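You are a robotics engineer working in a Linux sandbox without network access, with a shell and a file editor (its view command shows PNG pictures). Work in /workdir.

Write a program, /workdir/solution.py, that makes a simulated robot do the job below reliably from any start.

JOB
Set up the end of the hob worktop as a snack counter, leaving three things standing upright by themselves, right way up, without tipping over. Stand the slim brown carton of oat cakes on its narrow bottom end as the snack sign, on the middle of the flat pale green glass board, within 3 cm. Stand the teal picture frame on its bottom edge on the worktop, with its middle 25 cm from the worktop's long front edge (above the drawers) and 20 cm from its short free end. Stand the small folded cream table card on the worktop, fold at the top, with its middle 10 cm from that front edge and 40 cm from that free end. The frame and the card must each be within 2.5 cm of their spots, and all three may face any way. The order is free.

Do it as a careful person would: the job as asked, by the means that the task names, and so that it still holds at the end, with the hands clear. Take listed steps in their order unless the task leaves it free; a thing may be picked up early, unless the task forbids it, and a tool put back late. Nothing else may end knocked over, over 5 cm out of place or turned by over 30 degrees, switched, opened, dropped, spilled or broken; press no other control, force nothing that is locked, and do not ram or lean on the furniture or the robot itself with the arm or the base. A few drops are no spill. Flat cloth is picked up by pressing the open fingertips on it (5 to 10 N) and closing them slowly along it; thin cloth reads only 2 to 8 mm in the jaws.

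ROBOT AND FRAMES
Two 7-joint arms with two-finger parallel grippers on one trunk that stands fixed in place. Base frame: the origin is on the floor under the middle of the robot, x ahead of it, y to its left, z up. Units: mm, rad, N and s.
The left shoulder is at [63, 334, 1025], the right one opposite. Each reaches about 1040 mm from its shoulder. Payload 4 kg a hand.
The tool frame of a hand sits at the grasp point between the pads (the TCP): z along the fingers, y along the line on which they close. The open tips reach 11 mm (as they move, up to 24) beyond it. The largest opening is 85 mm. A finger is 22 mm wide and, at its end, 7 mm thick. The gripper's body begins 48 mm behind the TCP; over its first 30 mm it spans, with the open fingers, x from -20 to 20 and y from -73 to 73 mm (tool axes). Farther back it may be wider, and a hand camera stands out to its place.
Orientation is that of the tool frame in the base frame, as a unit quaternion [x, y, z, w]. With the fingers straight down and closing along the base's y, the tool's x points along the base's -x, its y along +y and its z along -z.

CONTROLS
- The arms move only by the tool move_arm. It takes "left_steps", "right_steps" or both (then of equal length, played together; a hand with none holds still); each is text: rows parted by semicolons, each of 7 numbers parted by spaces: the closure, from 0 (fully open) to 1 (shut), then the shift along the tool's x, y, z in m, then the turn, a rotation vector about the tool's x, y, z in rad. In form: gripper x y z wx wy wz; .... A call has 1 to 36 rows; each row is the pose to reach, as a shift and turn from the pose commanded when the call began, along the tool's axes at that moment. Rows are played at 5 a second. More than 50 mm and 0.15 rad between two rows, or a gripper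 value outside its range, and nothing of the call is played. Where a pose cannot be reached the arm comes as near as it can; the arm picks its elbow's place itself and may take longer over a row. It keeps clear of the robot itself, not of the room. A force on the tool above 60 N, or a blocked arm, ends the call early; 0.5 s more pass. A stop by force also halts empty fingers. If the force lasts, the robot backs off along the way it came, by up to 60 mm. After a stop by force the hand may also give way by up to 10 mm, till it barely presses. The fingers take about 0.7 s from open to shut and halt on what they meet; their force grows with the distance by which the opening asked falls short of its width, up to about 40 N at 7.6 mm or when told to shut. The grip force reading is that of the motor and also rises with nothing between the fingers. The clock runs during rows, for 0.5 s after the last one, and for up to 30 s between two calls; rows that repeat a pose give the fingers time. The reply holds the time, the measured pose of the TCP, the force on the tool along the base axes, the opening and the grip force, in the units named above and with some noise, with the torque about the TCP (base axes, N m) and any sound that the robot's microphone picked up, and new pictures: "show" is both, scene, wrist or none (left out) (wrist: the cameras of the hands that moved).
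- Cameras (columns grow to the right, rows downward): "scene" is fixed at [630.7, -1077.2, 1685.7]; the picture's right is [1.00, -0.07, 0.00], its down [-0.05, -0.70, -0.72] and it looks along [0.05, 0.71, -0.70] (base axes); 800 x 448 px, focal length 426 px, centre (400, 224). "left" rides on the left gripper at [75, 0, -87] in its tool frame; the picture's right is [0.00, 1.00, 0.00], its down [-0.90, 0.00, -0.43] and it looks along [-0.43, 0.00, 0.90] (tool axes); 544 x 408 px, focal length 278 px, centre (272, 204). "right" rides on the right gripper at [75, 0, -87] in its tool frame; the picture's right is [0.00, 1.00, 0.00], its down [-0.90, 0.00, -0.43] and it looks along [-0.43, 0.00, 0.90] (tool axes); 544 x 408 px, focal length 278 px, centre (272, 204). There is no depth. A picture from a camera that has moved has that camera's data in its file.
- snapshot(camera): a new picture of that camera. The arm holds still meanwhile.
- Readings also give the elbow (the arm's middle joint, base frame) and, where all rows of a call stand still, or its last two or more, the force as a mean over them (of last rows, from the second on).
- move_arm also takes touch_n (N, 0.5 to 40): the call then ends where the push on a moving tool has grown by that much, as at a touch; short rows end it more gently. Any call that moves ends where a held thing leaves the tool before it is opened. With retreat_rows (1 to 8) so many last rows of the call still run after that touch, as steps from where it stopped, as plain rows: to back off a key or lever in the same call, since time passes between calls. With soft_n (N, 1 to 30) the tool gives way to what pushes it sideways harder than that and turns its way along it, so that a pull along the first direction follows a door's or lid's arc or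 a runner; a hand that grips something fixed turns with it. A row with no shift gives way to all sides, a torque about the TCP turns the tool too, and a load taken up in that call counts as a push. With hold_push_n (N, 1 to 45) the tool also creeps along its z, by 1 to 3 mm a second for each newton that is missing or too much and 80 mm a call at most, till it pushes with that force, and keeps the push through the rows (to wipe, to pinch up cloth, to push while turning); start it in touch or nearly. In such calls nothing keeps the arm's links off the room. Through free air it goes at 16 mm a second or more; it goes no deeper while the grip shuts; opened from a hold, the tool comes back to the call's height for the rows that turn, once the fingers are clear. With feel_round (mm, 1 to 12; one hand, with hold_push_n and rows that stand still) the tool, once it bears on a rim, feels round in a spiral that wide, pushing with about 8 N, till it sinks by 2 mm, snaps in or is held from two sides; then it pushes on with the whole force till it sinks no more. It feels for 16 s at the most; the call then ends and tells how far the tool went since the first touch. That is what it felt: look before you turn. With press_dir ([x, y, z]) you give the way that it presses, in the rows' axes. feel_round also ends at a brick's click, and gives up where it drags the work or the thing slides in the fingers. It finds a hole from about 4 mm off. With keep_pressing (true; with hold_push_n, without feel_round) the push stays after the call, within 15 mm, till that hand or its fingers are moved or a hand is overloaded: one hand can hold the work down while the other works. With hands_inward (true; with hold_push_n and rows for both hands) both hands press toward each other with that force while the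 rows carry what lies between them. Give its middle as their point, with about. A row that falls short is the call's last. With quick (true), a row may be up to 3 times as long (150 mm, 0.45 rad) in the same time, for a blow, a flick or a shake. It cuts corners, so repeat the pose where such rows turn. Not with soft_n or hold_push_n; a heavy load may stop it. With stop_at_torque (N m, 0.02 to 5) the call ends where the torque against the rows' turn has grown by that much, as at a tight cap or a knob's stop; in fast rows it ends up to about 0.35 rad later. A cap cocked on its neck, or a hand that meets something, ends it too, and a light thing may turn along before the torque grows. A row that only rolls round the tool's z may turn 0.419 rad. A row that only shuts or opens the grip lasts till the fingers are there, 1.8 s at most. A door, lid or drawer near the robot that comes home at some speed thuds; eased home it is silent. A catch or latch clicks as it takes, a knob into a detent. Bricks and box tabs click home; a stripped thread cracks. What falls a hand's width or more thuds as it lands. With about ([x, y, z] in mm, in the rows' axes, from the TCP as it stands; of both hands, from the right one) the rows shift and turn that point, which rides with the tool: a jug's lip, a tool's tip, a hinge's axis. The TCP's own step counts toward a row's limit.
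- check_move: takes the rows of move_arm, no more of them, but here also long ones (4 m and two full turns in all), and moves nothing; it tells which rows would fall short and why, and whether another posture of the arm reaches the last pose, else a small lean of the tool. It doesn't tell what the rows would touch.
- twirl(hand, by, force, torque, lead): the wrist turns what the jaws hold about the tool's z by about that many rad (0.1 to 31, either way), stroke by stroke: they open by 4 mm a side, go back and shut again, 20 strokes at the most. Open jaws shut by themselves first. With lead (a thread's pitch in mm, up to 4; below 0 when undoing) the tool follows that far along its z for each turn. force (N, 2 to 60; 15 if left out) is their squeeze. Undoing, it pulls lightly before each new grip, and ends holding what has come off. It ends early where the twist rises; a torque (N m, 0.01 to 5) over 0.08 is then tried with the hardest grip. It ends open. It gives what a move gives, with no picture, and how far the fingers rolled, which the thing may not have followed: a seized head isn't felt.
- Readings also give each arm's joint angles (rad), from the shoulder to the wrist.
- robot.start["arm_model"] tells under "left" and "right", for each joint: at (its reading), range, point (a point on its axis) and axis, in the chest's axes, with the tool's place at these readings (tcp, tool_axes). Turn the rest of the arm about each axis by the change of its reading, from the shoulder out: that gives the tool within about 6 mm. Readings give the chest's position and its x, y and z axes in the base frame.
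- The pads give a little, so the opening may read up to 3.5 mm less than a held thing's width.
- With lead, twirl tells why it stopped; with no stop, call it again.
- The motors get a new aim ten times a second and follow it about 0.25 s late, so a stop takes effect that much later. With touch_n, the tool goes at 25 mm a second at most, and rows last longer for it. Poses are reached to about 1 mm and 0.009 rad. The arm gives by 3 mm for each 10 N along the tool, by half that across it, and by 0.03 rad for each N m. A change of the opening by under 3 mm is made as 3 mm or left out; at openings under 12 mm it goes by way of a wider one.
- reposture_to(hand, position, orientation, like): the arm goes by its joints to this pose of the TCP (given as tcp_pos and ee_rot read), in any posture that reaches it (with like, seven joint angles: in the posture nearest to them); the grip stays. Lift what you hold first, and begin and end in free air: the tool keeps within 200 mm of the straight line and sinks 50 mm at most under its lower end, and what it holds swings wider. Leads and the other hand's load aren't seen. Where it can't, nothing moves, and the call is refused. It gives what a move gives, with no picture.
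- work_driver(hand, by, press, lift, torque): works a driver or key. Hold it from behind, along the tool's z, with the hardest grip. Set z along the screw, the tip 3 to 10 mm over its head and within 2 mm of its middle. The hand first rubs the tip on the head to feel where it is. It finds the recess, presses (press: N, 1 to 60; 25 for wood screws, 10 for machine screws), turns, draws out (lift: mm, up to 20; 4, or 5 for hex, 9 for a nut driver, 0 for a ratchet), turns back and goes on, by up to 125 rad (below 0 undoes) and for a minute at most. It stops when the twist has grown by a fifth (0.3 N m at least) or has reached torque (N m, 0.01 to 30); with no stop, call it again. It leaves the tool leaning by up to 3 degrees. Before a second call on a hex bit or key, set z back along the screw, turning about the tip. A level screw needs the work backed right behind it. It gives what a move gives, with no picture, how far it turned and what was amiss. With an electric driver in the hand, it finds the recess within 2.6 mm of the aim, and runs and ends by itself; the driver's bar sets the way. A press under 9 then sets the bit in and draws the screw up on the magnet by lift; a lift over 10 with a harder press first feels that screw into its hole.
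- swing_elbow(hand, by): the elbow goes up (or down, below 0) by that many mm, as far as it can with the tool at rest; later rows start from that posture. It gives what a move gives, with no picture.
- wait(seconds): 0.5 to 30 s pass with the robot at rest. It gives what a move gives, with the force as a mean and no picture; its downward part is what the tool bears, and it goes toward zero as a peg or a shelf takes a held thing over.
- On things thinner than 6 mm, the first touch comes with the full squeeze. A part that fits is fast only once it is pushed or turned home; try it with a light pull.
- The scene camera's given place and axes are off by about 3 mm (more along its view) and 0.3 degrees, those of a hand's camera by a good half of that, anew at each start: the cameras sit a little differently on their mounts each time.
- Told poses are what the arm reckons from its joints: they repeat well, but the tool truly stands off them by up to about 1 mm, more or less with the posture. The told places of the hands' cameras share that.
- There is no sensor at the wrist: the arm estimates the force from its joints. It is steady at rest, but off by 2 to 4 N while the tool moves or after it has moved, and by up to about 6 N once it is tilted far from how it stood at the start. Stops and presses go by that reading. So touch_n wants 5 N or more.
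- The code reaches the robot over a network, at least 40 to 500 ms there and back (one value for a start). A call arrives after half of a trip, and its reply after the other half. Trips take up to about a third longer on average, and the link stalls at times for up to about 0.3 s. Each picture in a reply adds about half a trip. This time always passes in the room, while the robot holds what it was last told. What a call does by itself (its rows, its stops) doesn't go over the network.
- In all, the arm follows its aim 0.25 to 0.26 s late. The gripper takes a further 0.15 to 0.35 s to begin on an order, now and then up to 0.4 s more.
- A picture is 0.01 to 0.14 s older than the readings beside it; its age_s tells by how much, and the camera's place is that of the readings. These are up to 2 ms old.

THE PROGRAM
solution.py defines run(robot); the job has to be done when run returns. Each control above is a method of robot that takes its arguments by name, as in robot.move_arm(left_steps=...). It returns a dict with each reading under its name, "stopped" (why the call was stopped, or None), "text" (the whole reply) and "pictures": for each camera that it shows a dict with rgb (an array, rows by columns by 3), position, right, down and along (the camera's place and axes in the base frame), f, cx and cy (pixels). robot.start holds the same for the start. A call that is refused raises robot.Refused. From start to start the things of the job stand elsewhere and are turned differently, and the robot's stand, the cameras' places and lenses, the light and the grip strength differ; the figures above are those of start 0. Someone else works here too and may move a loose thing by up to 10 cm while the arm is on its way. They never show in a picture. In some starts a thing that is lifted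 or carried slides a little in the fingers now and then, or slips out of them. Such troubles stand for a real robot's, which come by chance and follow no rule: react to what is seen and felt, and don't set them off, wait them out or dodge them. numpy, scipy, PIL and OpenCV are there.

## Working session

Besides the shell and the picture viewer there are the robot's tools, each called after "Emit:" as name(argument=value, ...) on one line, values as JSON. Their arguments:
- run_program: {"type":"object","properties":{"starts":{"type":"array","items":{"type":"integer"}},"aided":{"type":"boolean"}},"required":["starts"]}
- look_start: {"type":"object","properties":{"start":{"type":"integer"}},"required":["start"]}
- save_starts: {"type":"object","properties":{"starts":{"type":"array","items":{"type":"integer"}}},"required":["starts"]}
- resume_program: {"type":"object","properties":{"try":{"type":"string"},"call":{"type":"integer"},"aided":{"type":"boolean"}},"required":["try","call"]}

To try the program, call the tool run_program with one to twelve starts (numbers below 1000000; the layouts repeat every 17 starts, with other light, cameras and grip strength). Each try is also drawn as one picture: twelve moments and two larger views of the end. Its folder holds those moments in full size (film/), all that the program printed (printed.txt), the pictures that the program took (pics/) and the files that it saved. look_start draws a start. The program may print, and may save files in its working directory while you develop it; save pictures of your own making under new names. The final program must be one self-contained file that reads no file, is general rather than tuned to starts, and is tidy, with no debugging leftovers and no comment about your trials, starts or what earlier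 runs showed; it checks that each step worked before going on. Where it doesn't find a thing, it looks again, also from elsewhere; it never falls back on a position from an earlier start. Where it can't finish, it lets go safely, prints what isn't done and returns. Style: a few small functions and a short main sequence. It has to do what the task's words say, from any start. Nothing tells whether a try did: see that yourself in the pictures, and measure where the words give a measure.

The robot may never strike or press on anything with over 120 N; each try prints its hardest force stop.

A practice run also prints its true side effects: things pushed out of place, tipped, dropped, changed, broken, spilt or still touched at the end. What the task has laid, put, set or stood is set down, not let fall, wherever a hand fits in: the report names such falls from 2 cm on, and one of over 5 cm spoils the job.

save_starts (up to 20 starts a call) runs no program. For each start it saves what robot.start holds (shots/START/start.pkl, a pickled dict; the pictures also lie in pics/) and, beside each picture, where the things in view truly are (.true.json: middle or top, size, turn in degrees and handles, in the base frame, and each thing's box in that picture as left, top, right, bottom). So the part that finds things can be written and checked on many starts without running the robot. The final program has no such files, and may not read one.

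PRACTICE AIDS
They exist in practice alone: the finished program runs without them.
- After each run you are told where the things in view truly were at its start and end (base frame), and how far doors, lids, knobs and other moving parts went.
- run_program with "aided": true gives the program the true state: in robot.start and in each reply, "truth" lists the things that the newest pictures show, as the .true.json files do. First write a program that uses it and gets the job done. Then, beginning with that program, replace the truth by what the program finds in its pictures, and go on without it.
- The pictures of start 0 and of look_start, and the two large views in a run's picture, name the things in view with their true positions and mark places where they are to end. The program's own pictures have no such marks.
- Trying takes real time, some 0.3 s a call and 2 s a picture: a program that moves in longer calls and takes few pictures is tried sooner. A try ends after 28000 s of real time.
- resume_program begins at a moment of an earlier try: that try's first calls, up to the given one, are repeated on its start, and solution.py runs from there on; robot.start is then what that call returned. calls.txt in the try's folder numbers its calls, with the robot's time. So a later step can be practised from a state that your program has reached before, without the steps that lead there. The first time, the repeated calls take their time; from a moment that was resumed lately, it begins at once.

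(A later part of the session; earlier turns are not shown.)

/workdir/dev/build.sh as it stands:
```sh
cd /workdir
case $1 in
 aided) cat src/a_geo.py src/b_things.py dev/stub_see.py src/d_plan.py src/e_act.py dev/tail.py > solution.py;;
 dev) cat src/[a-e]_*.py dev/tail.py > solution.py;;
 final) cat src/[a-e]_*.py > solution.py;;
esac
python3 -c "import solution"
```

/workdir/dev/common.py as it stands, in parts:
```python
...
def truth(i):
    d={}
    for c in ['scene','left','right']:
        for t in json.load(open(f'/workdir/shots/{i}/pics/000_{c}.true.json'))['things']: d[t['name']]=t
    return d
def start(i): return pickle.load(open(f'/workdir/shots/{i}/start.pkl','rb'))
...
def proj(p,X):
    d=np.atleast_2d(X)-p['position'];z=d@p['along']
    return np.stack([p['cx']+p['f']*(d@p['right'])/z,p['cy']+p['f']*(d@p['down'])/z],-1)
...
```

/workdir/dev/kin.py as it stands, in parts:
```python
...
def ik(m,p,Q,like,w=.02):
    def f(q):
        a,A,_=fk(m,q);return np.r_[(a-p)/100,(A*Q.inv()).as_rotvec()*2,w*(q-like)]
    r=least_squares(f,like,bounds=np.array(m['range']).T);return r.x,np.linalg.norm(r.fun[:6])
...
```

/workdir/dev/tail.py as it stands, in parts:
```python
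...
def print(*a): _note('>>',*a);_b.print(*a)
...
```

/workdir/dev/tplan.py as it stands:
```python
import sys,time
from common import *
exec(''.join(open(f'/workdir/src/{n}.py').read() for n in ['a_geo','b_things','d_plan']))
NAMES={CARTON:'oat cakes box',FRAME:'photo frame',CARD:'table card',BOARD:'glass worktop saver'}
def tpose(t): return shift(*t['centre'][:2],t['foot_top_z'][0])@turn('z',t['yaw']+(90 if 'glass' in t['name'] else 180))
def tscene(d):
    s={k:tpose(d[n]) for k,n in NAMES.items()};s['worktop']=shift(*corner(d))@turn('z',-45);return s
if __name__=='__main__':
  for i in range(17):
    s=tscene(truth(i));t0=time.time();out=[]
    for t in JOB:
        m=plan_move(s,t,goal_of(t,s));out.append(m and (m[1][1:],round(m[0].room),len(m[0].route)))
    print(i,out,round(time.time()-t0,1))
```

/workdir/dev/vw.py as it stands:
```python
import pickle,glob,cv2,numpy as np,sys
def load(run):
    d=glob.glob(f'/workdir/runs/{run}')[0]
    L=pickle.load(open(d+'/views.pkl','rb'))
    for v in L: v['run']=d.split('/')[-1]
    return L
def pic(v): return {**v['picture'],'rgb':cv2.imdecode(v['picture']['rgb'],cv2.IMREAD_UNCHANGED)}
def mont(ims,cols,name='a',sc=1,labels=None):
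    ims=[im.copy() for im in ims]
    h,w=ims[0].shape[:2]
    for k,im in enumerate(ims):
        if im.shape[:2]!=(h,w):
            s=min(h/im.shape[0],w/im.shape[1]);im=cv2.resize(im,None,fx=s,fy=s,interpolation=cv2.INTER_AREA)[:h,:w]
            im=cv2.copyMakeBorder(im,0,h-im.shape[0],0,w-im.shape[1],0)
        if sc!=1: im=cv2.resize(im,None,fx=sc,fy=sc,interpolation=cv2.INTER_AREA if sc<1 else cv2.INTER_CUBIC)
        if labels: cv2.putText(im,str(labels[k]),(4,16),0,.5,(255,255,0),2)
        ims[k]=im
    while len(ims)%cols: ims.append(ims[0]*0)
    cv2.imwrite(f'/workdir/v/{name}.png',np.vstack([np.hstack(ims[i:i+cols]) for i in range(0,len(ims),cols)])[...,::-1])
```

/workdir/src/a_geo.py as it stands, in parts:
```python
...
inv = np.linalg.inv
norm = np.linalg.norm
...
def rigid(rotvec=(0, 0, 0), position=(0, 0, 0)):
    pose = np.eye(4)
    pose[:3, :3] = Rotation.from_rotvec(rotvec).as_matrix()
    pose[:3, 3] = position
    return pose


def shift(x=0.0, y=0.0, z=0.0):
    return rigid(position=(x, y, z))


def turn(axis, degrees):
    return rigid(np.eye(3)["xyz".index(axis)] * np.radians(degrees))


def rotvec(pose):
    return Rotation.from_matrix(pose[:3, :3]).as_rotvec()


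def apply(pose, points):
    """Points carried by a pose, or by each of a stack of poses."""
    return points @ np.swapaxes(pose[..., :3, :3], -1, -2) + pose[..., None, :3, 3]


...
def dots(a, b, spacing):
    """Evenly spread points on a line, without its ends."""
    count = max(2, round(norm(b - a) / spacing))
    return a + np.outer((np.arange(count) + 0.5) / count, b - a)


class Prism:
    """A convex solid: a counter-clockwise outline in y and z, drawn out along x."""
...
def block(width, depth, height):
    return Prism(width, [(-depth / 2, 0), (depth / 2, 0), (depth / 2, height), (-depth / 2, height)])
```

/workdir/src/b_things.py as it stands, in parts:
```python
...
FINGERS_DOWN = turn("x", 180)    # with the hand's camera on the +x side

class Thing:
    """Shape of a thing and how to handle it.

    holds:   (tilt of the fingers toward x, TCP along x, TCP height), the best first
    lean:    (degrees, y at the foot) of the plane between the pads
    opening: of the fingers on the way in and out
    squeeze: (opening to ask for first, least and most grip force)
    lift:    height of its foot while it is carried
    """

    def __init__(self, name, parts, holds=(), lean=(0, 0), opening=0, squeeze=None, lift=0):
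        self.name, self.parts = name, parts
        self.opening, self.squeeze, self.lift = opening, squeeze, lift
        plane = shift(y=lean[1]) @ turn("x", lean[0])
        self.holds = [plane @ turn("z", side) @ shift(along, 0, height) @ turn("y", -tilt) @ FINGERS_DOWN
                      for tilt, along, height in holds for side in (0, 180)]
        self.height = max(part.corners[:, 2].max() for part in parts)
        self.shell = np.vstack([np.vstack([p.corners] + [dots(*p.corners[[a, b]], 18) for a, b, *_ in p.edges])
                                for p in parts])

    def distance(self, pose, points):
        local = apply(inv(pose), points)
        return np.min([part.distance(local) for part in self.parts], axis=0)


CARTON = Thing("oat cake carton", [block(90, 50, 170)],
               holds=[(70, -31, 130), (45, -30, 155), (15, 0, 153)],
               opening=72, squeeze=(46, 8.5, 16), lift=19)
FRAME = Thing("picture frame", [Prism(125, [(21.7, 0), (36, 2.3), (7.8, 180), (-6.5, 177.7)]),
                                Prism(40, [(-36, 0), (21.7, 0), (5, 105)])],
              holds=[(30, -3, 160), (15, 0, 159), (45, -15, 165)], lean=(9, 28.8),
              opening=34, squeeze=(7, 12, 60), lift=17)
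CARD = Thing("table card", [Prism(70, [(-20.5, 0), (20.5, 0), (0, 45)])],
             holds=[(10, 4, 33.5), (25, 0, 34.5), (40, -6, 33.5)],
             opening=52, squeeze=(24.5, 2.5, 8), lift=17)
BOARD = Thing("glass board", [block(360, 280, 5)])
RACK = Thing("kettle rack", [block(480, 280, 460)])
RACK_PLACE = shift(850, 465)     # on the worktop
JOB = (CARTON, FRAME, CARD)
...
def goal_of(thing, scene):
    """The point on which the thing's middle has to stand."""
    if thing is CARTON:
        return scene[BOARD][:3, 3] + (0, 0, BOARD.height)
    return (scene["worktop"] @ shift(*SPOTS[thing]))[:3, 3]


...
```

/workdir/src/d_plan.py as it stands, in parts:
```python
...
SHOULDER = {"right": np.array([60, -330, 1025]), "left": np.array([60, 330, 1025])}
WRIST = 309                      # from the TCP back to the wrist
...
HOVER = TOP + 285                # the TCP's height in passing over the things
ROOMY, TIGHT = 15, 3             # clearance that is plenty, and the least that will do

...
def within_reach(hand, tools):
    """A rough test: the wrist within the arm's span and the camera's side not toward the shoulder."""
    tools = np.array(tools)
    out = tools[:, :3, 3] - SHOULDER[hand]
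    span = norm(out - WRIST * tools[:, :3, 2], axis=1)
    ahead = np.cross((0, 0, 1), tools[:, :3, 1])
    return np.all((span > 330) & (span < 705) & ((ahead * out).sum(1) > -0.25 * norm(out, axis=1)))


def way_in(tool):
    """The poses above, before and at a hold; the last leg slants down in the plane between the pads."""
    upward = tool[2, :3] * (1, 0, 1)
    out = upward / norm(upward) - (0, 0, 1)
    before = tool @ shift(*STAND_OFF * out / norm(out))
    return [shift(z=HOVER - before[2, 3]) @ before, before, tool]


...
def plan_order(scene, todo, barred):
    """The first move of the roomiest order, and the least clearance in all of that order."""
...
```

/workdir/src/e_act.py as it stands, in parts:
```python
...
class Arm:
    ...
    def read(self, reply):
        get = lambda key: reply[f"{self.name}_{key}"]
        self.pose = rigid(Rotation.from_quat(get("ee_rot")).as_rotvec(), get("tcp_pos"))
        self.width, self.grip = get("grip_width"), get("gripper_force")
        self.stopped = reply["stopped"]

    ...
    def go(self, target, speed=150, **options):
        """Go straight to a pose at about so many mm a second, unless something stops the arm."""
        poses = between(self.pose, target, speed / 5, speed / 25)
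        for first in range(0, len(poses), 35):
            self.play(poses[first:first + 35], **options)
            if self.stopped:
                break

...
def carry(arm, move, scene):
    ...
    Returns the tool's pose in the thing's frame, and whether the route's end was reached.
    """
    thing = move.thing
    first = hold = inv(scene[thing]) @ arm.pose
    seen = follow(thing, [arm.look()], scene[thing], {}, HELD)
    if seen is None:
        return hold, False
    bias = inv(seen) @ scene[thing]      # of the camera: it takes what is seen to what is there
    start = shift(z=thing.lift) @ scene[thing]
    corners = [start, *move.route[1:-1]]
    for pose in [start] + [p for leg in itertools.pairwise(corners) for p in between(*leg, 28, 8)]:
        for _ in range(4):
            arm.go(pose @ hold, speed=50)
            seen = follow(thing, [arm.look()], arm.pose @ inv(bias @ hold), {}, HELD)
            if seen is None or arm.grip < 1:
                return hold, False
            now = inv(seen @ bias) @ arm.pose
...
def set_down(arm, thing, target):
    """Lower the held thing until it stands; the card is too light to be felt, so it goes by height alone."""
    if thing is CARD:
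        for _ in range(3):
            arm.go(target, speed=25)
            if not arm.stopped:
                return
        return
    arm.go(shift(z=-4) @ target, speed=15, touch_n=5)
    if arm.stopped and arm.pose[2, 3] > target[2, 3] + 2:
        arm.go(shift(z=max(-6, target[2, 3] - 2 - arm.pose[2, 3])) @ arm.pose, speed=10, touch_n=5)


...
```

```bash
cd /workdir/dev && cat > t_reach.py <<'EOF'
from kin import *
from tplan import *
M=start(2)['arm_model']['right'];rg=np.array(M['range'])
def hold(t,side):
    a=np.radians(t);du=(27.5-22*np.sin(a))*np.tan(a)
    return shift(y=21.2*side)@turn('x',24.5*side)@shift(-35+du-23.7*np.sin(a)-11*np.cos(a),0,8.8+11*np.sin(a)+23.7*np.cos(a))@turn('y',-t)@FINGERS_DOWN
for i in [0,2,3,5,6,7,9,12,1,16,-1]:
    s=tscene(truth(max(i,0)));c=s[CARD] if i>=0 else rigid(rotvec(s[CARD]),goal_of(CARD,s))
    print(i,c[:2,3].round(),(inv(s['worktop'])@c)[:2,3].round())
    for t in (50,35,22):
      o=''
      for side in (1,-1):
        for back in (0,85):
          T=c@hold(t,side)@shift(z=-back);q,e=ik(M,T[:3,3],Rot.from_matrix(T[:3,:3]),np.array([-0.2,0.6,-0.8,1.5,0.3,0.8,0.0]),.005)
          w=T[:3,3]-309*T[:3,2];m=np.minimum(q-rg[:,0],rg[:,1]-q)
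          o+=f" | e{e:.2f} m{m.min():.2f}J{m.argmin()+1} sp{norm(w-[60,-330,1025]):.0f} r{norm(w[:2]):.0f}"
      print('  ',t,o)
EOF
python3 t_reach.py
```

```text
0 [482. 137.] [ 94. 278.]
   50  | e0.00 m0.39J4 sp360 r354 | e0.00 m0.27J4 sp321 r352 | e0.00 m0.44J4 sp373 r229 | e0.00 m0.33J4 sp340 r171
   35  | e0.00 m0.65J4 sp435 r403 | e0.00 m0.61J4 sp424 r406 | e0.00 m0.69J4 sp449 r258 | e0.00 m0.67J4 sp442 r202
   22  | e0.00 m0.91J4 sp506 r450 | e0.00 m0.94J4 sp514 r459 | e0.00 m0.95J4 sp520 r306 | e0.00 m0.84J6 sp531 r263
2 [364.  22.] [142.  63.]
   50  | e0.16 m0.00J4 sp207 r317 | e0.22 m0.00J4 sp195 r348 | e0.02 m0.00J4 sp230 r168 | e0.04 m0.00J4 sp227 r164
   35  | e0.00 m0.17J4 sp288 r343 | e0.00 m0.19J4 sp299 r369 | e0.00 m0.24J4 sp310 r152 | e0.00 m0.29J4 sp326 r115
   22  | e0.00 m0.40J4 sp359 r371 | e0.00 m0.48J4 sp384 r395 | e0.00 m0.46J4 sp379 r171 | e0.00 m0.56J4 sp409 r125
3 [426. -52.] [238.  54.]
   50  | e0.00 m0.01J4 sp239 r413 | e0.00 m0.00J4 sp240 r443 | e0.22 m0.00J4 sp196 r264 | e0.29 m0.00J4 sp183 r255
   35  | e0.00 m0.26J4 sp317 r438 | e0.00 m0.33J4 sp336 r465 | e0.00 m0.13J4 sp276 r243 | e0.00 m0.16J4 sp286 r211
   22  | e0.00 m0.48J4 sp385 r462 | e0.00 m0.59J4 sp416 r488 | e0.00 m0.35J4 sp346 r248 | e0.00 m0.43J4 sp371 r206
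5 [390. 124.] [ 88. 153.]
   50  | e0.00 m0.16J4 sp287 r274 | e0.00 m0.05J4 sp251 r286 | e0.00 m0.30J4 sp329 r138 | e0.00 m0.24J4 sp312 r92
   35  | e0.00 m0.40J4 sp361 r318 | e0.00 m0.38J4 sp353 r328 | e0.00 m0.55J4 sp406 r166 | e0.00 m0.57J4 sp411 r109
   22  | e0.00 m0.64J4 sp431 r361 | e0.00 m0.68J4 sp442 r374 | e0.00 m0.79J4 sp475 r215 | e0.00 m0.77J6 sp496 r175
6 [361. 153.] [ 47. 153.]
   50  | e0.00 m0.17J4 sp291 r235 | e0.00 m0.05J4 sp253 r245 | e0.00 m0.37J4 sp351 r107 | e0.00 m0.33J4 sp338 r52
   35  | e0.00 m0.40J4 sp362 r282 | e0.00 m0.37J4 sp351 r289 | e0.00 m0.62J4 sp426 r147 | e0.00 m0.65J4 sp434 r92
   22  | e0.00 m0.63J4 sp431 r328 | e0.00 m0.66J4 sp439 r338 | e0.00 m0.85J4 sp493 r204 | e0.00 m0.71J6 sp517 r170
7 [ 480. -131.] [282.  87.]
   50  | e0.00 m0.19J4 sp293 r508 | e0.00 m0.23J4 sp305 r539 | e0.21 m0.00J4 sp198 r359 | e0.31 m0.00J4 sp180 r350
   35  | e0.00 m0.41J4 sp363 r531 | e0.00 m0.50J4 sp389 r560 | e0.00 m0.10J4 sp265 r335 | e0.00 m0.10J4 sp268 r306
   22  | e0.00 m0.61J4 sp424 r551 | e0.00 m0.74J4 sp461 r579 | e0.00 m0.30J4 sp331 r331 | e0.00 m0.36J4 sp349 r292
9 [361. -17.] [117.  83.]
   50  | e0.25 m0.00J4 sp190 r344 | e0.25 m0.00J4 sp190 r380 | e0.21 m0.00J4 sp196 r197 | e0.20 m0.00J4 sp199 r200
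   35  | e0.00 m0.12J4 sp271 r366 | e0.00 m0.16J4 sp290 r395 | e0.00 m0.13J4 sp277 r170 | e0.00 m0.20J4 sp297 r143
   22  | e0.00 m0.34J4 sp341 r388 | e0.00 m0.43J4 sp372 r415 | e0.00 m0.35J4 sp347 r175 | e0.00 m0.46J4 sp379 r132
12 [461. 201.] [ 84. 258.]
   50  | e0.00 m0.48J4 sp387 r317 | e0.00 m0.34J4 sp342 r305 | e0.00 m0.60J4 sp421 r214 | e0.00 m0.50J4 sp391 r147
   35  | e0.00 m0.73J4 sp459 r373 | e0.00 m0.67J4 sp441 r367 | e0.00 m0.87J4 sp497 r258 | e0.00 m0.85J4 sp491 r203
   22  | e0.00 m0.99J4 sp528 r426 | e0.00 m1.00J4 sp530 r428 | e0.00 m0.92J6 sp566 r314 | e0.00 m0.75J6 sp578 r277
1 [565. -90.] [314. 126.]
   50  | e0.00 m0.43J4 sp370 r540 | e0.00 m0.42J4 sp365 r561 | e0.00 m0.14J4 sp284 r392 | e0.00 m0.02J4 sp246 r366
   35  | e0.00 m0.67J4 sp441 r572 | e0.00 m0.73J4 sp455 r593 | e0.00 m0.36J4 sp348 r382 | e0.00 m0.31J4 sp335 r342
   22  | e0.00 m0.90J4 sp504 r601 | e0.00 m0.97J6 sp532 r624 | e0.00 m0.57J4 sp413 r392 | e0.00 m0.59J4 sp418 r349
16 [507.  22.] [243. 114.]
   50  | e0.00 m0.30J4 sp329 r427 | e0.00 m0.22J4 sp308 r441 | e0.00 m0.20J4 sp297 r283 | e0.00 m0.09J4 sp262 r247
   35  | e0.00 m0.55J4 sp406 r466 | e0.00 m0.56J4 sp409 r481 | e0.00 m0.44J4 sp372 r287 | e0.00 m0.41J4 sp365 r238
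   22  | e0.00 m0.79J4 sp475 r502 | e0.00 m0.87J4 sp495 r520 | e0.00 m0.67J4 sp443 r313 | e0.00 m0.71J4 sp454 r268
-1 [ 573. -205.] [400. 100.]
   50  | e0.00 m0.53J4 sp398 r625 | e0.00 m0.57J4 sp412 r654 | e0.00 m0.12J4 sp277 r476 | e0.00 m0.04J4 sp250 r462
   35  | e0.00 m0.74J4 sp460 r649 | e0.00 m0.84J4 sp487 r677 | e0.00 m0.28J4 sp322 r453 | e0.00 m0.25J4 sp312 r423
   22  | e0.00 m0.94J4 sp514 r669 | e0.00 m0.81J6 sp551 r698 | e0.00 m0.44J4 sp376 r449 | e0.00 m0.46J4 sp381 r411
```

```bash
cd /workdir && python3 - <<'EOF'
p='/workdir/src/b_things.py';s=open(p).read()
a=s.index('class Thing');b=s.index('BOARD = ')
s=s[:a]+'''class Thing:
    """Shape of a thing and how to handle it.

    planes:  (lean in degrees, y at the foot) of each plane that may lie between the pads
    holds:   in such a plane (tilt of the fingers toward x, TCP along x, TCP height), the best first
    slant:   how far the way out of a hold bends upward from the line of the fingers
    opening: of the fingers on the way in and out
    squeeze: (opening to ask for first, least and most grip force)
    """

    def __init__(self, name, parts, planes=(), holds=(), slant=0, opening=0, squeeze=None):
        self.name, self.parts = name, parts
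        self.slant, self.opening, self.squeeze = slant, opening, squeeze
        self.holds = [shift(y=foot) @ turn("x", lean) @ turn("z", end) @ shift(along, 0, height)
                      @ turn("y", -tilt) @ FINGERS_DOWN
                      for lean, foot in planes for tilt, along, height in holds for end in (0, 180)]
        self.height = max(part.corners[:, 2].max() for part in parts)
        self.shell = np.vstack([np.vstack([p.corners] + [dots(*p.corners[[a, b]], 18) for a, b, *_ in p.edges])
                                for p in parts])

    def distance(self, pose, points):
        local = apply(inv(pose), points)
        return np.min([part.distance(local) for part in self.parts], axis=0)


# The carton is taken gently by its broad faces, the frame by its top rail, and the card by the
# faces of one leaf, with a fingertip in the tent's open end.
CARTON = Thing("oat cake carton", [block(90, 50, 170)],
               planes=[(0, 0)], holds=[(70, -31, 130), (45, -30, 155), (15, 0, 153)],
               slant=1, opening=72, squeeze=(46, 8.5, 16))
FRAME = Thing("picture frame", [Prism(125, [(21.7, 0), (36, 2.3), (7.8, 180), (-6.5, 177.7)]),
                                Prism(40, [(-36, 0), (21.7, 0), (5, 105)])],
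              planes=[(9, 28.8)], holds=[(30, -3, 160), (15, 0, 159), (45, -15, 165)],
              slant=1, opening=34, squeeze=(7, 12, 60))
CARD = Thing("table card", [Prism(70, [(-20.5, 0), (20.5, 0), (0, 45)])],
             planes=[(24.5, 21), (-24.5, -21)], holds=[(35, -47, 34.5), (22, -46, 35), (50, -47, 32.5)],
             opening=10, squeeze=(0, 8, 60))
'''+s[b:]
open(p,'w').write(s)
p='/workdir/src/d_plan.py';s=open(p).read()
s=s.replace("def way_in(tool):","def way_in(thing, tool):").replace("out = upward / norm(upward) - (0, 0, 1)","out = thing.slant * upward / norm(upward) - (0, 0, 1)").replace("way_in(tool)","way_in(thing, tool)")
s=s.replace("thing.lift","LIFT").replace("ROOMY, TIGHT =","LIFT = 18                        # the height of a thing's foot while it is carried\nROOMY, TIGHT =")
s=s.replace('''    span = norm(out - WRIST * tools[:, :3, 2], axis=1)
''','''    wrists = tools[:, :3, 3] - WRIST * tools[:, :3, 2]
    span = norm(wrists - SHOULDER[hand], axis=1)
''').replace("np.all((span > 330) & (span < 705) & ((ahead","np.all((span > 300) & (span < 705) & (norm(wrists[:, :2], axis=1) > 220)\n                  & ((ahead")
open(p,'w').write(s)
p='/workdir/src/e_act.py';s=open(p).read()
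s=s.replace("way_in(","way_in(thing, ").replace("thing.lift","LIFT")
s=s.replace('''        for _ in range(3):
            arm.go(target, speed=25)
            if not arm.stopped:
                return
        return''','''        arm.go(shift(z=0.3) @ target, speed=25, touch_n=6)
        return''')
open(p,'w').write(s)
p='/workdir/dev/tplan.py';s=open(p).read()
s=s[:s.index("if __name__")]+'''if __name__=='__main__':
  for i in range(17):
    s=tscene(truth(i));t0=time.time();out=[];todo=list(JOB)
    while todo:
        m=plan_order(s,todo,set())[0]
        if not m: out.append('FAIL');break
        out.append((m.thing.name[-5:],*m.key[1:],round(m.room),len(m.route)-2));s[m.thing]=m.route[-1];todo.remove(m.thing)
    print(i,*out,round(time.time()-t0,1))
'''
open(p,'w').write(s)
EOF
cd dev && python3 tplan.py; cd ..; sh dev/build.sh aided
```

```text
0 ('arton', 'right', 0, -20, 15, 1) ('frame', 'right', 0, 0, 15, 1) (' card', 'right', 8, 20, 15, 2) 3.0
1 ('arton', 'right', 0, 0, 13, 1) ('frame', 'right', 0, 0, 15, 2) (' card', 'right', 0, 0, 15, 1) 0.3
2 ('arton', 'right', 0, -20, 15, 1) ('frame', 'right', 0, 0, 15, 1) (' card', 'right', 2, 0, 15, 1) 0.1
3 ('arton', 'right', 0, -20, 12, 2) ('frame', 'right', 0, 0, 15, 1) (' card', 'right', 0, 0, 15, 1) 0.4
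4 ('arton', 'right', 0, -20, 15, 1) ('frame', 'right', 0, 0, 15, 1) (' card', 'right', 0, 0, 15, 1) 0.1
5 ('arton', 'right', 0, -20, 15, 1) ('frame', 'right', 0, 0, 15, 1) (' card', 'right', 0, 0, 15, 2) 0.1
6 ('arton', 'right', 0, -20, 15, 1) ('frame', 'right', 0, 0, 15, 1) (' card', 'right', 0, 0, 15, 2) 0.1
7 ('arton', 'right', 0, -20, 15, 1) ('frame', 'right', 0, 0, 15, 2) (' card', 'right', 0, 0, 15, 1) 0.1
8 ('arton', 'right', 0, -20, 15, 1) ('frame', 'right', 0, 0, 15, 1) (' card', 'right', 2, 0, 15, 1) 0.1
9 ('arton', 'right', 0, -35, 15, 1) ('frame', 'right', 0, 0, 15, 1) (' card', 'right', 2, 0, 15, 1) 0.1
10 ('arton', 'right', 0, -20, 15, 1) ('frame', 'right', 0, 0, 15, 2) (' card', 'right', 0, 0, 15, 1) 0.1
11 ('arton', 'right', 0, -20, 15, 1) ('frame', 'right', 0, 0, 15, 2) (' card', 'right', 0, 0, 15, 1) 0.1
12 ('arton', 'right', 0, -20, 15, 1) ('frame', 'right', 0, 0, 15, 1) (' card', 'right', 8, -20, 15, 2) 3.9
13 ('arton', 'right', 0, -20, 6, 1) ('frame', 'right', 0, 0, 15, 2) (' card', 'right', 0, 0, 15, 1) 1.0
14 ('arton', 'right', 0, -20, 15, 1) ('frame', 'right', 4, 0, 15, 1) (' card', 'right', 0, 0, 15, 1) 0.1
15 ('arton', 'right', 0, -20, 15, 1) ('frame', 'right', 0, 0, 15, 2) (' card', 'right', 0, 0, 15, 1) 0.4
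16 ('arton', 'right', 0, -20, 15, 1) ('frame', 'right', 0, 0, 15, 2) (' card', 'right', 0, 0, 15, 1) 0.1
```

Emit:
run_program(starts=[34,46,40,43], aided=true)

```text
start 34: the program ran to its end; ended at 205 s after 188 calls; force stops 0; side effects: none; picture: runs/020_start34/film.png
truly, at the start (base frame, mm): oat cakes box middle [724.0, -158.0, 995.0], turned -135.0 degrees; glass worktop saver middle [909.0, -504.0, 912.0], turned 56.0 degrees; photo frame middle [542.0, -132.0, 1000.0], turned -135.0 degrees; hob worktop end top [601.0, 14.0, 910.0], turned -45.0 degrees; table card middle [482.0, 137.0, 933.0], turned -135.0 degrees; cocoa jug middle [657.0, 304.0, 945.0], turned -135.0 degrees
truly, at the end (base frame, mm): oat cakes box middle [910.0, -503.0, 1000.0], turned -155.0 degrees; glass worktop saver middle [909.0, -504.0, 912.0], turned 56.0 degrees; photo frame middle [537.0, 43.0, 1000.0], turned -135.0 degrees; hob worktop end top [601.0, 14.0, 910.0], turned -45.0 degrees; table card middle [574.0, -207.0, 933.0], turned -116.0 degrees
truly, parts that move: kettle switch turns from 0 (shut) to 14 (open) degrees: 0 at the start, 0 to 0 on the way, 0 at the end; milk frother start button slides from 0 (shut) to 4 (open) mm: -0 at the start, -0 to -0 on the way, -0 at the end
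the oat cake carton slid in the fingers
not done: []

start 46: the program ran to its end; ended at 227 s after 189 calls; force stops 0; side effects: none; picture: runs/020_start46/film.png
truly, at the start (base frame, mm): oat cakes box middle [735.0, -157.0, 995.0], turned -135.0 degrees; glass worktop saver middle [937.0, -392.0, 912.0], turned -135.0 degrees; photo frame middle [653.0, -101.0, 1000.0], turned -135.0 degrees; hob worktop end top [601.0, 85.0, 910.0], turned -45.0 degrees; table card middle [461.0, 201.0, 933.0], turned -135.0 degrees
truly, at the end (base frame, mm): oat cakes box middle [938.0, -393.0, 1000.0], turned -155.0 degrees; glass worktop saver middle [937.0, -392.0, 912.0], turned -135.0 degrees; photo frame middle [538.0, 111.0, 1000.0], turned -135.0 degrees; hob worktop end top [601.0, 85.0, 910.0], turned -45.0 degrees; table card middle [571.0, -134.0, 933.0], turned -100.0 degrees
truly, parts that move: milk frother start button slides from 0 (shut) to 4 (open) mm: -0 at the start, -0 to -0 on the way, -0 at the end; kettle switch turns from 0 (shut) to 14 (open) degrees: 0 at the start, 0 to 0 on the way, 0 at the end; end unit top drawer slides from 0 (shut) to 492 (open) mm: 0 at the start, 0 to 0 on the way, 0 at the end
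the table card is no longer where it was
not done: []

start 40: the program ran to its end; ended at 185 s after 158 calls; force stops 0; side effects: none; picture: runs/020_start40/film.png
truly, at the start (base frame, mm): oat cakes box middle [693.0, -208.0, 995.0], turned -135.0 degrees; glass worktop saver middle [937.0, -392.0, 912.0], turned -135.0 degrees; photo frame middle [623.0, -71.0, 1000.0], turned -135.0 degrees; hob worktop end top [601.0, 85.0, 910.0], turned -45.0 degrees; table card middle [361.0, 153.0, 933.0], turned -135.0 degrees
truly, at the end (base frame, mm): oat cakes box middle [937.0, -392.0, 1000.0], turned -155.0 degrees; glass worktop saver middle [937.0, -392.0, 912.0], turned -135.0 degrees; photo frame middle [538.0, 113.0, 1000.0], turned -135.0 degrees; hob worktop end top [601.0, 85.0, 910.0], turned -45.0 degrees; table card middle [572.0, -135.0, 933.0], turned -134.0 degrees
truly, parts that move: milk frother start button slides from 0 (shut) to 4 (open) mm: -0 at the start, -0 to -0 on the way, -0 at the end; kettle switch turns from 0 (shut) to 14 (open) degrees: 0 at the start, 0 to 0 on the way, 0 at the end; end unit top drawer slides from 0 (shut) to 492 (open) mm: 0 at the start, 0 to 0 on the way, 0 at the end
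not done: []

start 43: the program ran to its end; ended at 161 s after 154 calls; force stops 0; side effects: none; picture: runs/020_start43/film.png
truly, at the start (base frame, mm): oat cakes box middle [760.0, -293.0, 995.0], turned -135.0 degrees; glass worktop saver middle [955.0, -506.0, 912.0], turned -132.0 degrees; photo frame middle [635.0, -215.0, 1000.0], turned -135.0 degrees; hob worktop end top [601.0, 14.0, 910.0], turned -45.0 degrees; table card middle [361.0, -17.0, 933.0], turned -135.0 degrees; cocoa jug middle [657.0, 304.0, 945.0], turned -135.0 degrees
truly, at the end (base frame, mm): oat cakes box middle [955.0, -507.0, 1000.0], turned -170.0 degrees; glass worktop saver middle [955.0, -506.0, 912.0], turned -132.0 degrees; photo frame middle [536.0, 43.0, 1000.0], turned -135.0 degrees; hob worktop end top [601.0, 14.0, 910.0], turned -45.0 degrees; table card middle [573.0, -205.0, 933.0], turned -135.0 degrees
truly, parts that move: milk frother start button slides from 0 (shut) to 4 (open) mm: -0 at the start, -0 to -0 on the way, -0 at the end; kettle switch turns from 0 (shut) to 14 (open) degrees: 0 at the start, 0 to 0 on the way, 0 at the end
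not done: []
```

```bash
cd /workdir && for s in 34 46 40 43; do echo "== $s"; grep "table card\|CHANGED\|STOP\|CHECK\|>>\|False" runs/020_start$s/log.txt | cut -c1-130; done; cd dev; python3 -c "
from vw import *
ims=[];lab=[]
for r in ['020_start34','020_start46','014_start30','010_start22']:
    L=load(r);S=[v for v in L if v['phase'][0]=='survey'][:3]
    ims+=[pic(v)['rgb'] for v in S];lab+=[(r[-2:],v['cam']) for v in S]
mont(ims,3,sc=.85,labels=lab)
"
```

```text
== 34
25 t=36 carry oat cakes box False [0.2 0.2] 0.0 (0, 0.0)
>> the oat cake carton slid in the fingers
143 t=165 approach table card ('right', 8, 20) room 15 legs 2 e 0.0
144 t=167 grip table card 0.0 1.2 17.0
179 t=193 carry table card True [3.8 0.9] 17.0 (3, 17.0)
180 t=195 set_down table card 0.4 (2, 0.0)
>> not done: []
== 46
  CHANGED table card [61. 34.  0.] yaw -134.0 tilt 0 in ['approach', 'table card'] call 114
>> the table card is no longer where it was
136 t=167 approach table card ('right', 6, 35) room 14 legs 2 e 0.0
137 t=168 grip table card 0.0 1.2 31.1
180 t=203 carry table card True [1.  0.6] 32.0 (0, 18.0)
181 t=204 set_down table card 0.1 (0, 0.0)
>> not done: []
== 40
117 t=140 approach table card ('right', 0, 0) room 15 legs 2 e 0.0
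118 t=142 grip table card 0.0 1.0 13.5
149 t=166 carry table card True [0.8 0.3] 13.9 (1, 18.0)
150 t=168 set_down table card 0.3 (0, 0.0)
>> not done: []
== 43
119 t=128 approach table card ('right', 2, 0) room 15 legs 1 e 0.0
120 t=129 grip table card 0.0 1.3 16.0
145 t=147 carry table card True [0.6 0.3] 15.5 (1, 17.0)
146 t=148 set_down table card 0.2 (1, 0.0)
>> not done: []
```

View /workdir/v/a.png

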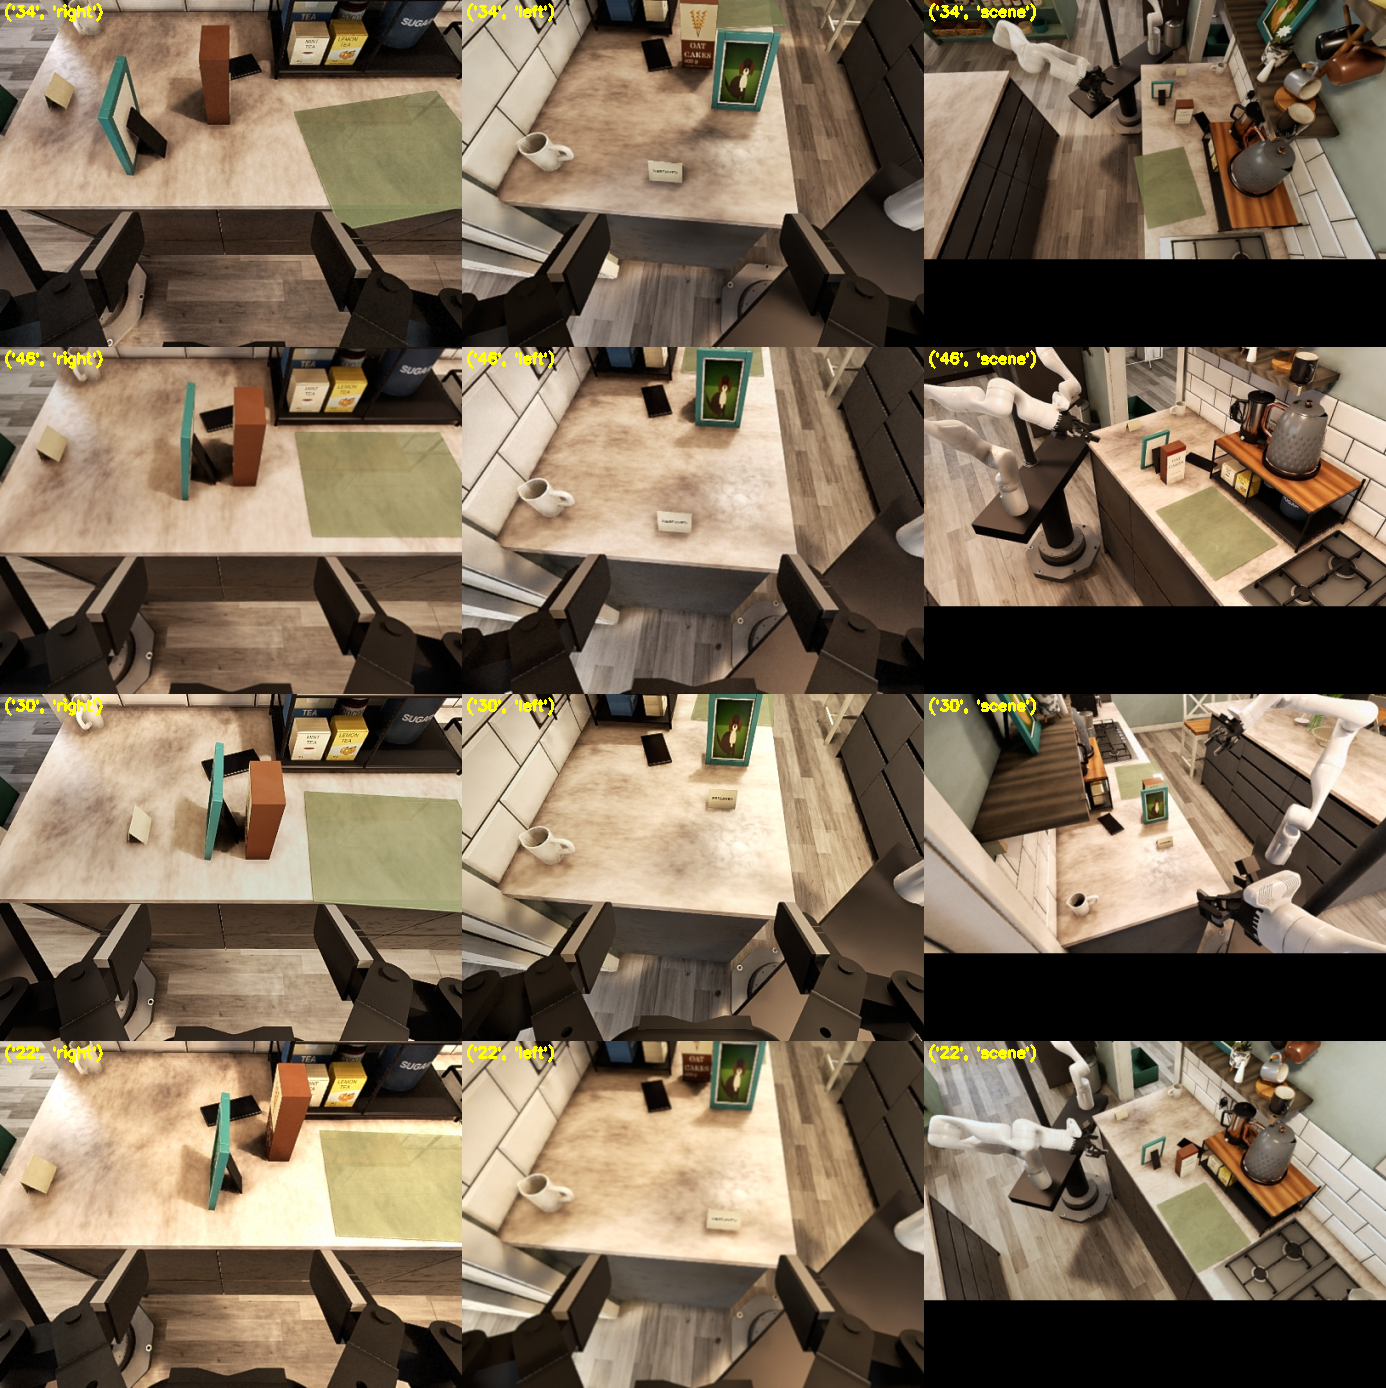

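```bash
cd /workdir
cd dev && cat > t_col.py <<'EOF'
from tplan import *
from vw import *
import os
runs=[os.path.basename(d) for d in sorted(glob.glob('/workdir/runs/0*')) if os.path.basename(d)[:3] in('009','010','014','020')]
def facepts(pr,f,lo=.25,hi=.75,n=5):
    c=pr.corners[pr.faces[f]];g=np.linspace(lo,hi,n)
    return np.array([c[0]+a*(c[1]-c[0])+b*(c[-1]-c[0]) for a in g for b in g])
def vis(s,me,P,cam):
    ok=np.ones(len(P),bool)
    for t in JOB:
        if t is me: continue
        for k in np.linspace(0.0,.6,60): ok&=t.distance(s[t],P+(cam-P)*k)>3
    return ok
D=[]
for r in runs:
    for v in load(r):
        if v['phase'][0] not in('survey','approach','carry_out'): continue
        try: s=tscene(v['truth'])
        except KeyError: continue
        p=pic(v);im=cv2.GaussianBlur(p['rgb'],(0,0),1.).astype(float);cam=p['position']
        def samp(P,me):
            q=proj(p,P);ok=(q[:,0]>2)&(q[:,0]<im.shape[1]-2)&(q[:,1]>2)&(q[:,1]<(225 if v['cam']!='scene' else 440))&((P-cam)@p['along']>30)&vis(s,me,P,cam)
            q=q[ok].astype(int);return im[q[:,1],q[:,0]]
        W=apply(s['worktop'],np.array([(x,y,0) for x in range(30,600,25) for y in range(30,330,25)],float))
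        W=W[BOARD.distance(s[BOARD],W+[0,0,1])>10]
        w=samp(W,None)
        if len(w)<10: continue
        rec=dict(run=r,cam=v['cam'],ph=v['phase'][0],top=w)
        for name,t,fs in(('card',CARD,[1,2]),('carton',CARTON,[2,4,5]),('frame',FRAME,[2,4,5]),('board',BOARD,[2])):
            pr=t.parts[0];out=[]
            for f in fs:
                n=s[t][:3,:3]@pr.normals[f];P=apply(s[t],facepts(pr,f,.35,.65,3) if t is not BOARD else facepts(pr,f,.1,.9,5))
                d=cam-P.mean(0)
                if n@d/norm(d)>.35:
                    c=samp(P,t)
                    if len(c)>3: out.append(np.median(c,0))
            rec[name]=np.array(out).reshape(-1,3)
        D.append(rec)
pickle.dump(D,open('/tmp/col.pkl','wb'));print(len(D))
EOF
python3 t_col.py; cat > t_col2.py <<'EOF'
import pickle,numpy as np,cv2
D=pickle.load(open('/tmp/col.pkl','rb'))
cols=dict(top=(160,160,160),card=(0,255,255),carton=(0,80,255),frame=(255,200,0),board=(0,255,0))
def lab(c): return cv2.cvtColor((c/255).astype(np.float32)[None],cv2.COLOR_RGB2Lab)[0]
out=[]
for mode in range(4):
    im=np.zeros((600,600,3),np.uint8)
    for k in cols:
      for r in D:
        if r['cam']=='scene': continue
        c=r[k][::6] if k=='top' else r[k]
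        if not len(c): continue
        w=np.median(r['top'],0)
        if mode%2: c=c/w*w.mean()*np.array([1.13,.99,.88])
        if mode<2:
            l=np.log(c+8);x=300+(l[:,0]-l[:,1])*280;y=450-(l[:,1]-l[:,2])*600
        else:
            L=lab(np.clip(c,0,255));x=300+L[:,1]*7;y=500-L[:,2]*9
        for a,b in zip(x,y): cv2.circle(im,(int(a),int(b)),1,cols[k],-1)
    if mode<2: cv2.line(im,(300,0),(300,600),(90,90,90));cv2.line(im,(0,450),(600,450),(90,90,90))
    else: cv2.line(im,(300,0),(300,600),(90,90,90));cv2.line(im,(0,500),(600,500),(90,90,90))
    out.append(im)
cv2.imwrite('/workdir/v/a.png',np.vstack([np.hstack(out[:2]),np.hstack(out[2:])]))
EOF
python3 t_col2.py
```

```text
656
```

View /workdir/v/a.png

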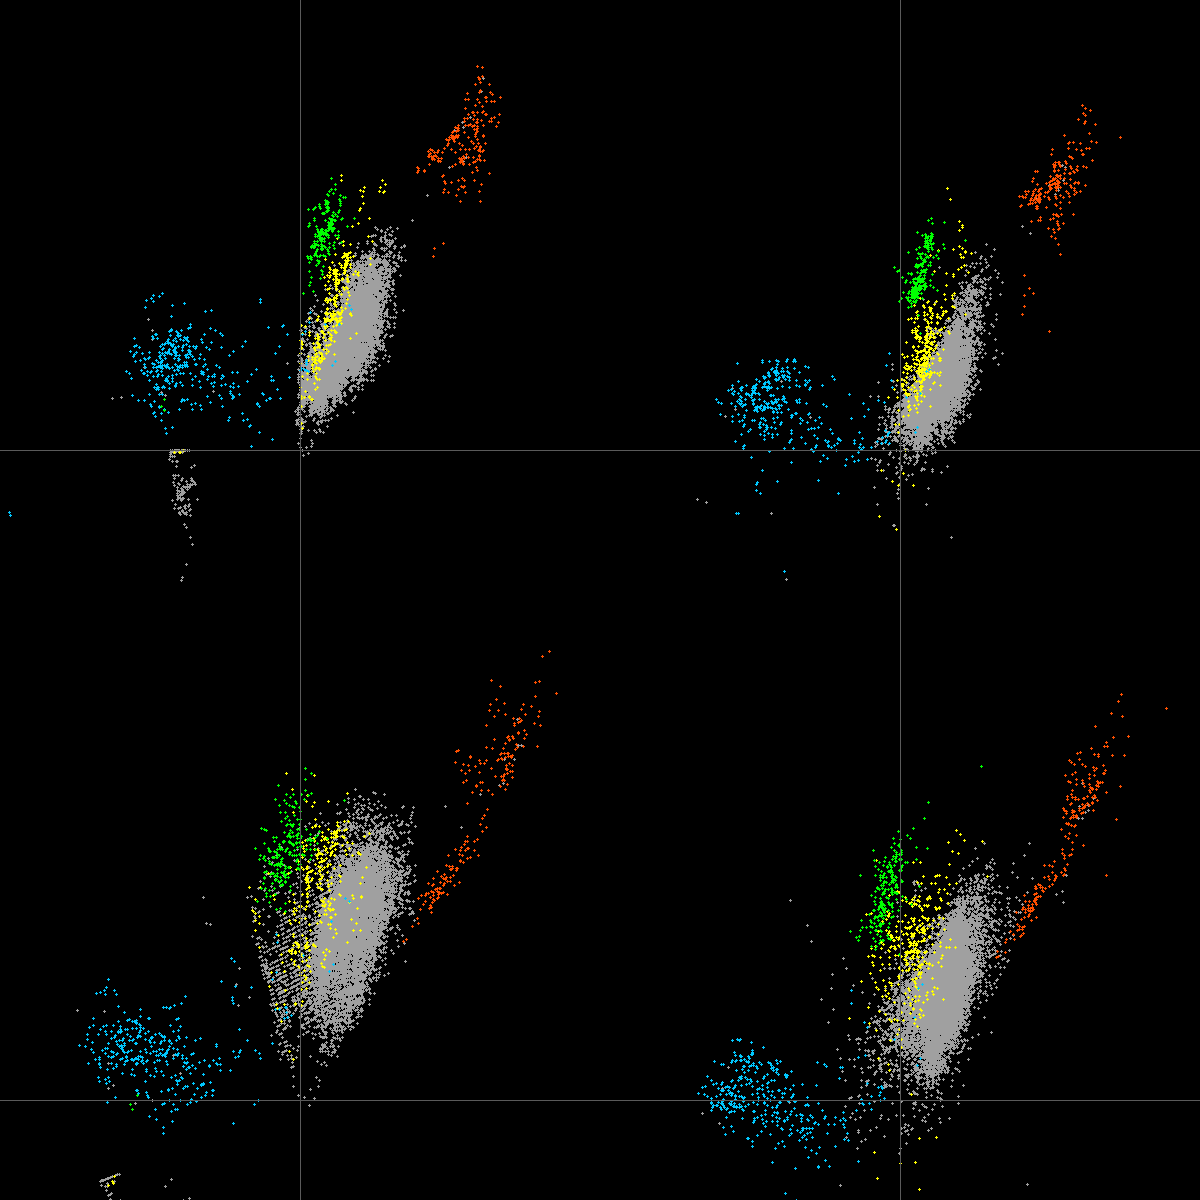

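```bash
cd /workdir/dev && cat > data.py <<'EOF'
from tplan import *
from vw import *
import os
def runs(*pre): return [os.path.basename(d) for d in sorted(glob.glob('/workdir/runs/0*')) if os.path.basename(d)[:3] in pre]
AIDED=runs('009','010','014','020')
EOF
python3 -c "
from data import *
ims=[];lab=[]
for r in AIDED:
    L=load(r);S=[v for v in L if v['phase'][0]=='survey'];v=S[-3];p=pic(v)
    s=tscene(v['truth']);q=proj(p,s[CARD][:3,3]+[0,0,20])[0].astype(int)
    im=cv2.GaussianBlur(p['rgb'].astype(np.float32),(0,0),1.);l=np.log(im+8);y=l[...,1]-l[...,2]-1.3*(l[...,0]-l[...,1])
    y=np.clip(128+y*500,0,255).astype(np.uint8)
    c=lambda a:a[q[1]-50:q[1]+45,q[0]-55:q[0]+55]
    ims.append(np.hstack([c(p['rgb']),c(np.dstack([y]*3))]));lab.append(r[-2:])
mont(ims,5,sc=1.3,labels=lab)
"
```

```text
(no output)
```

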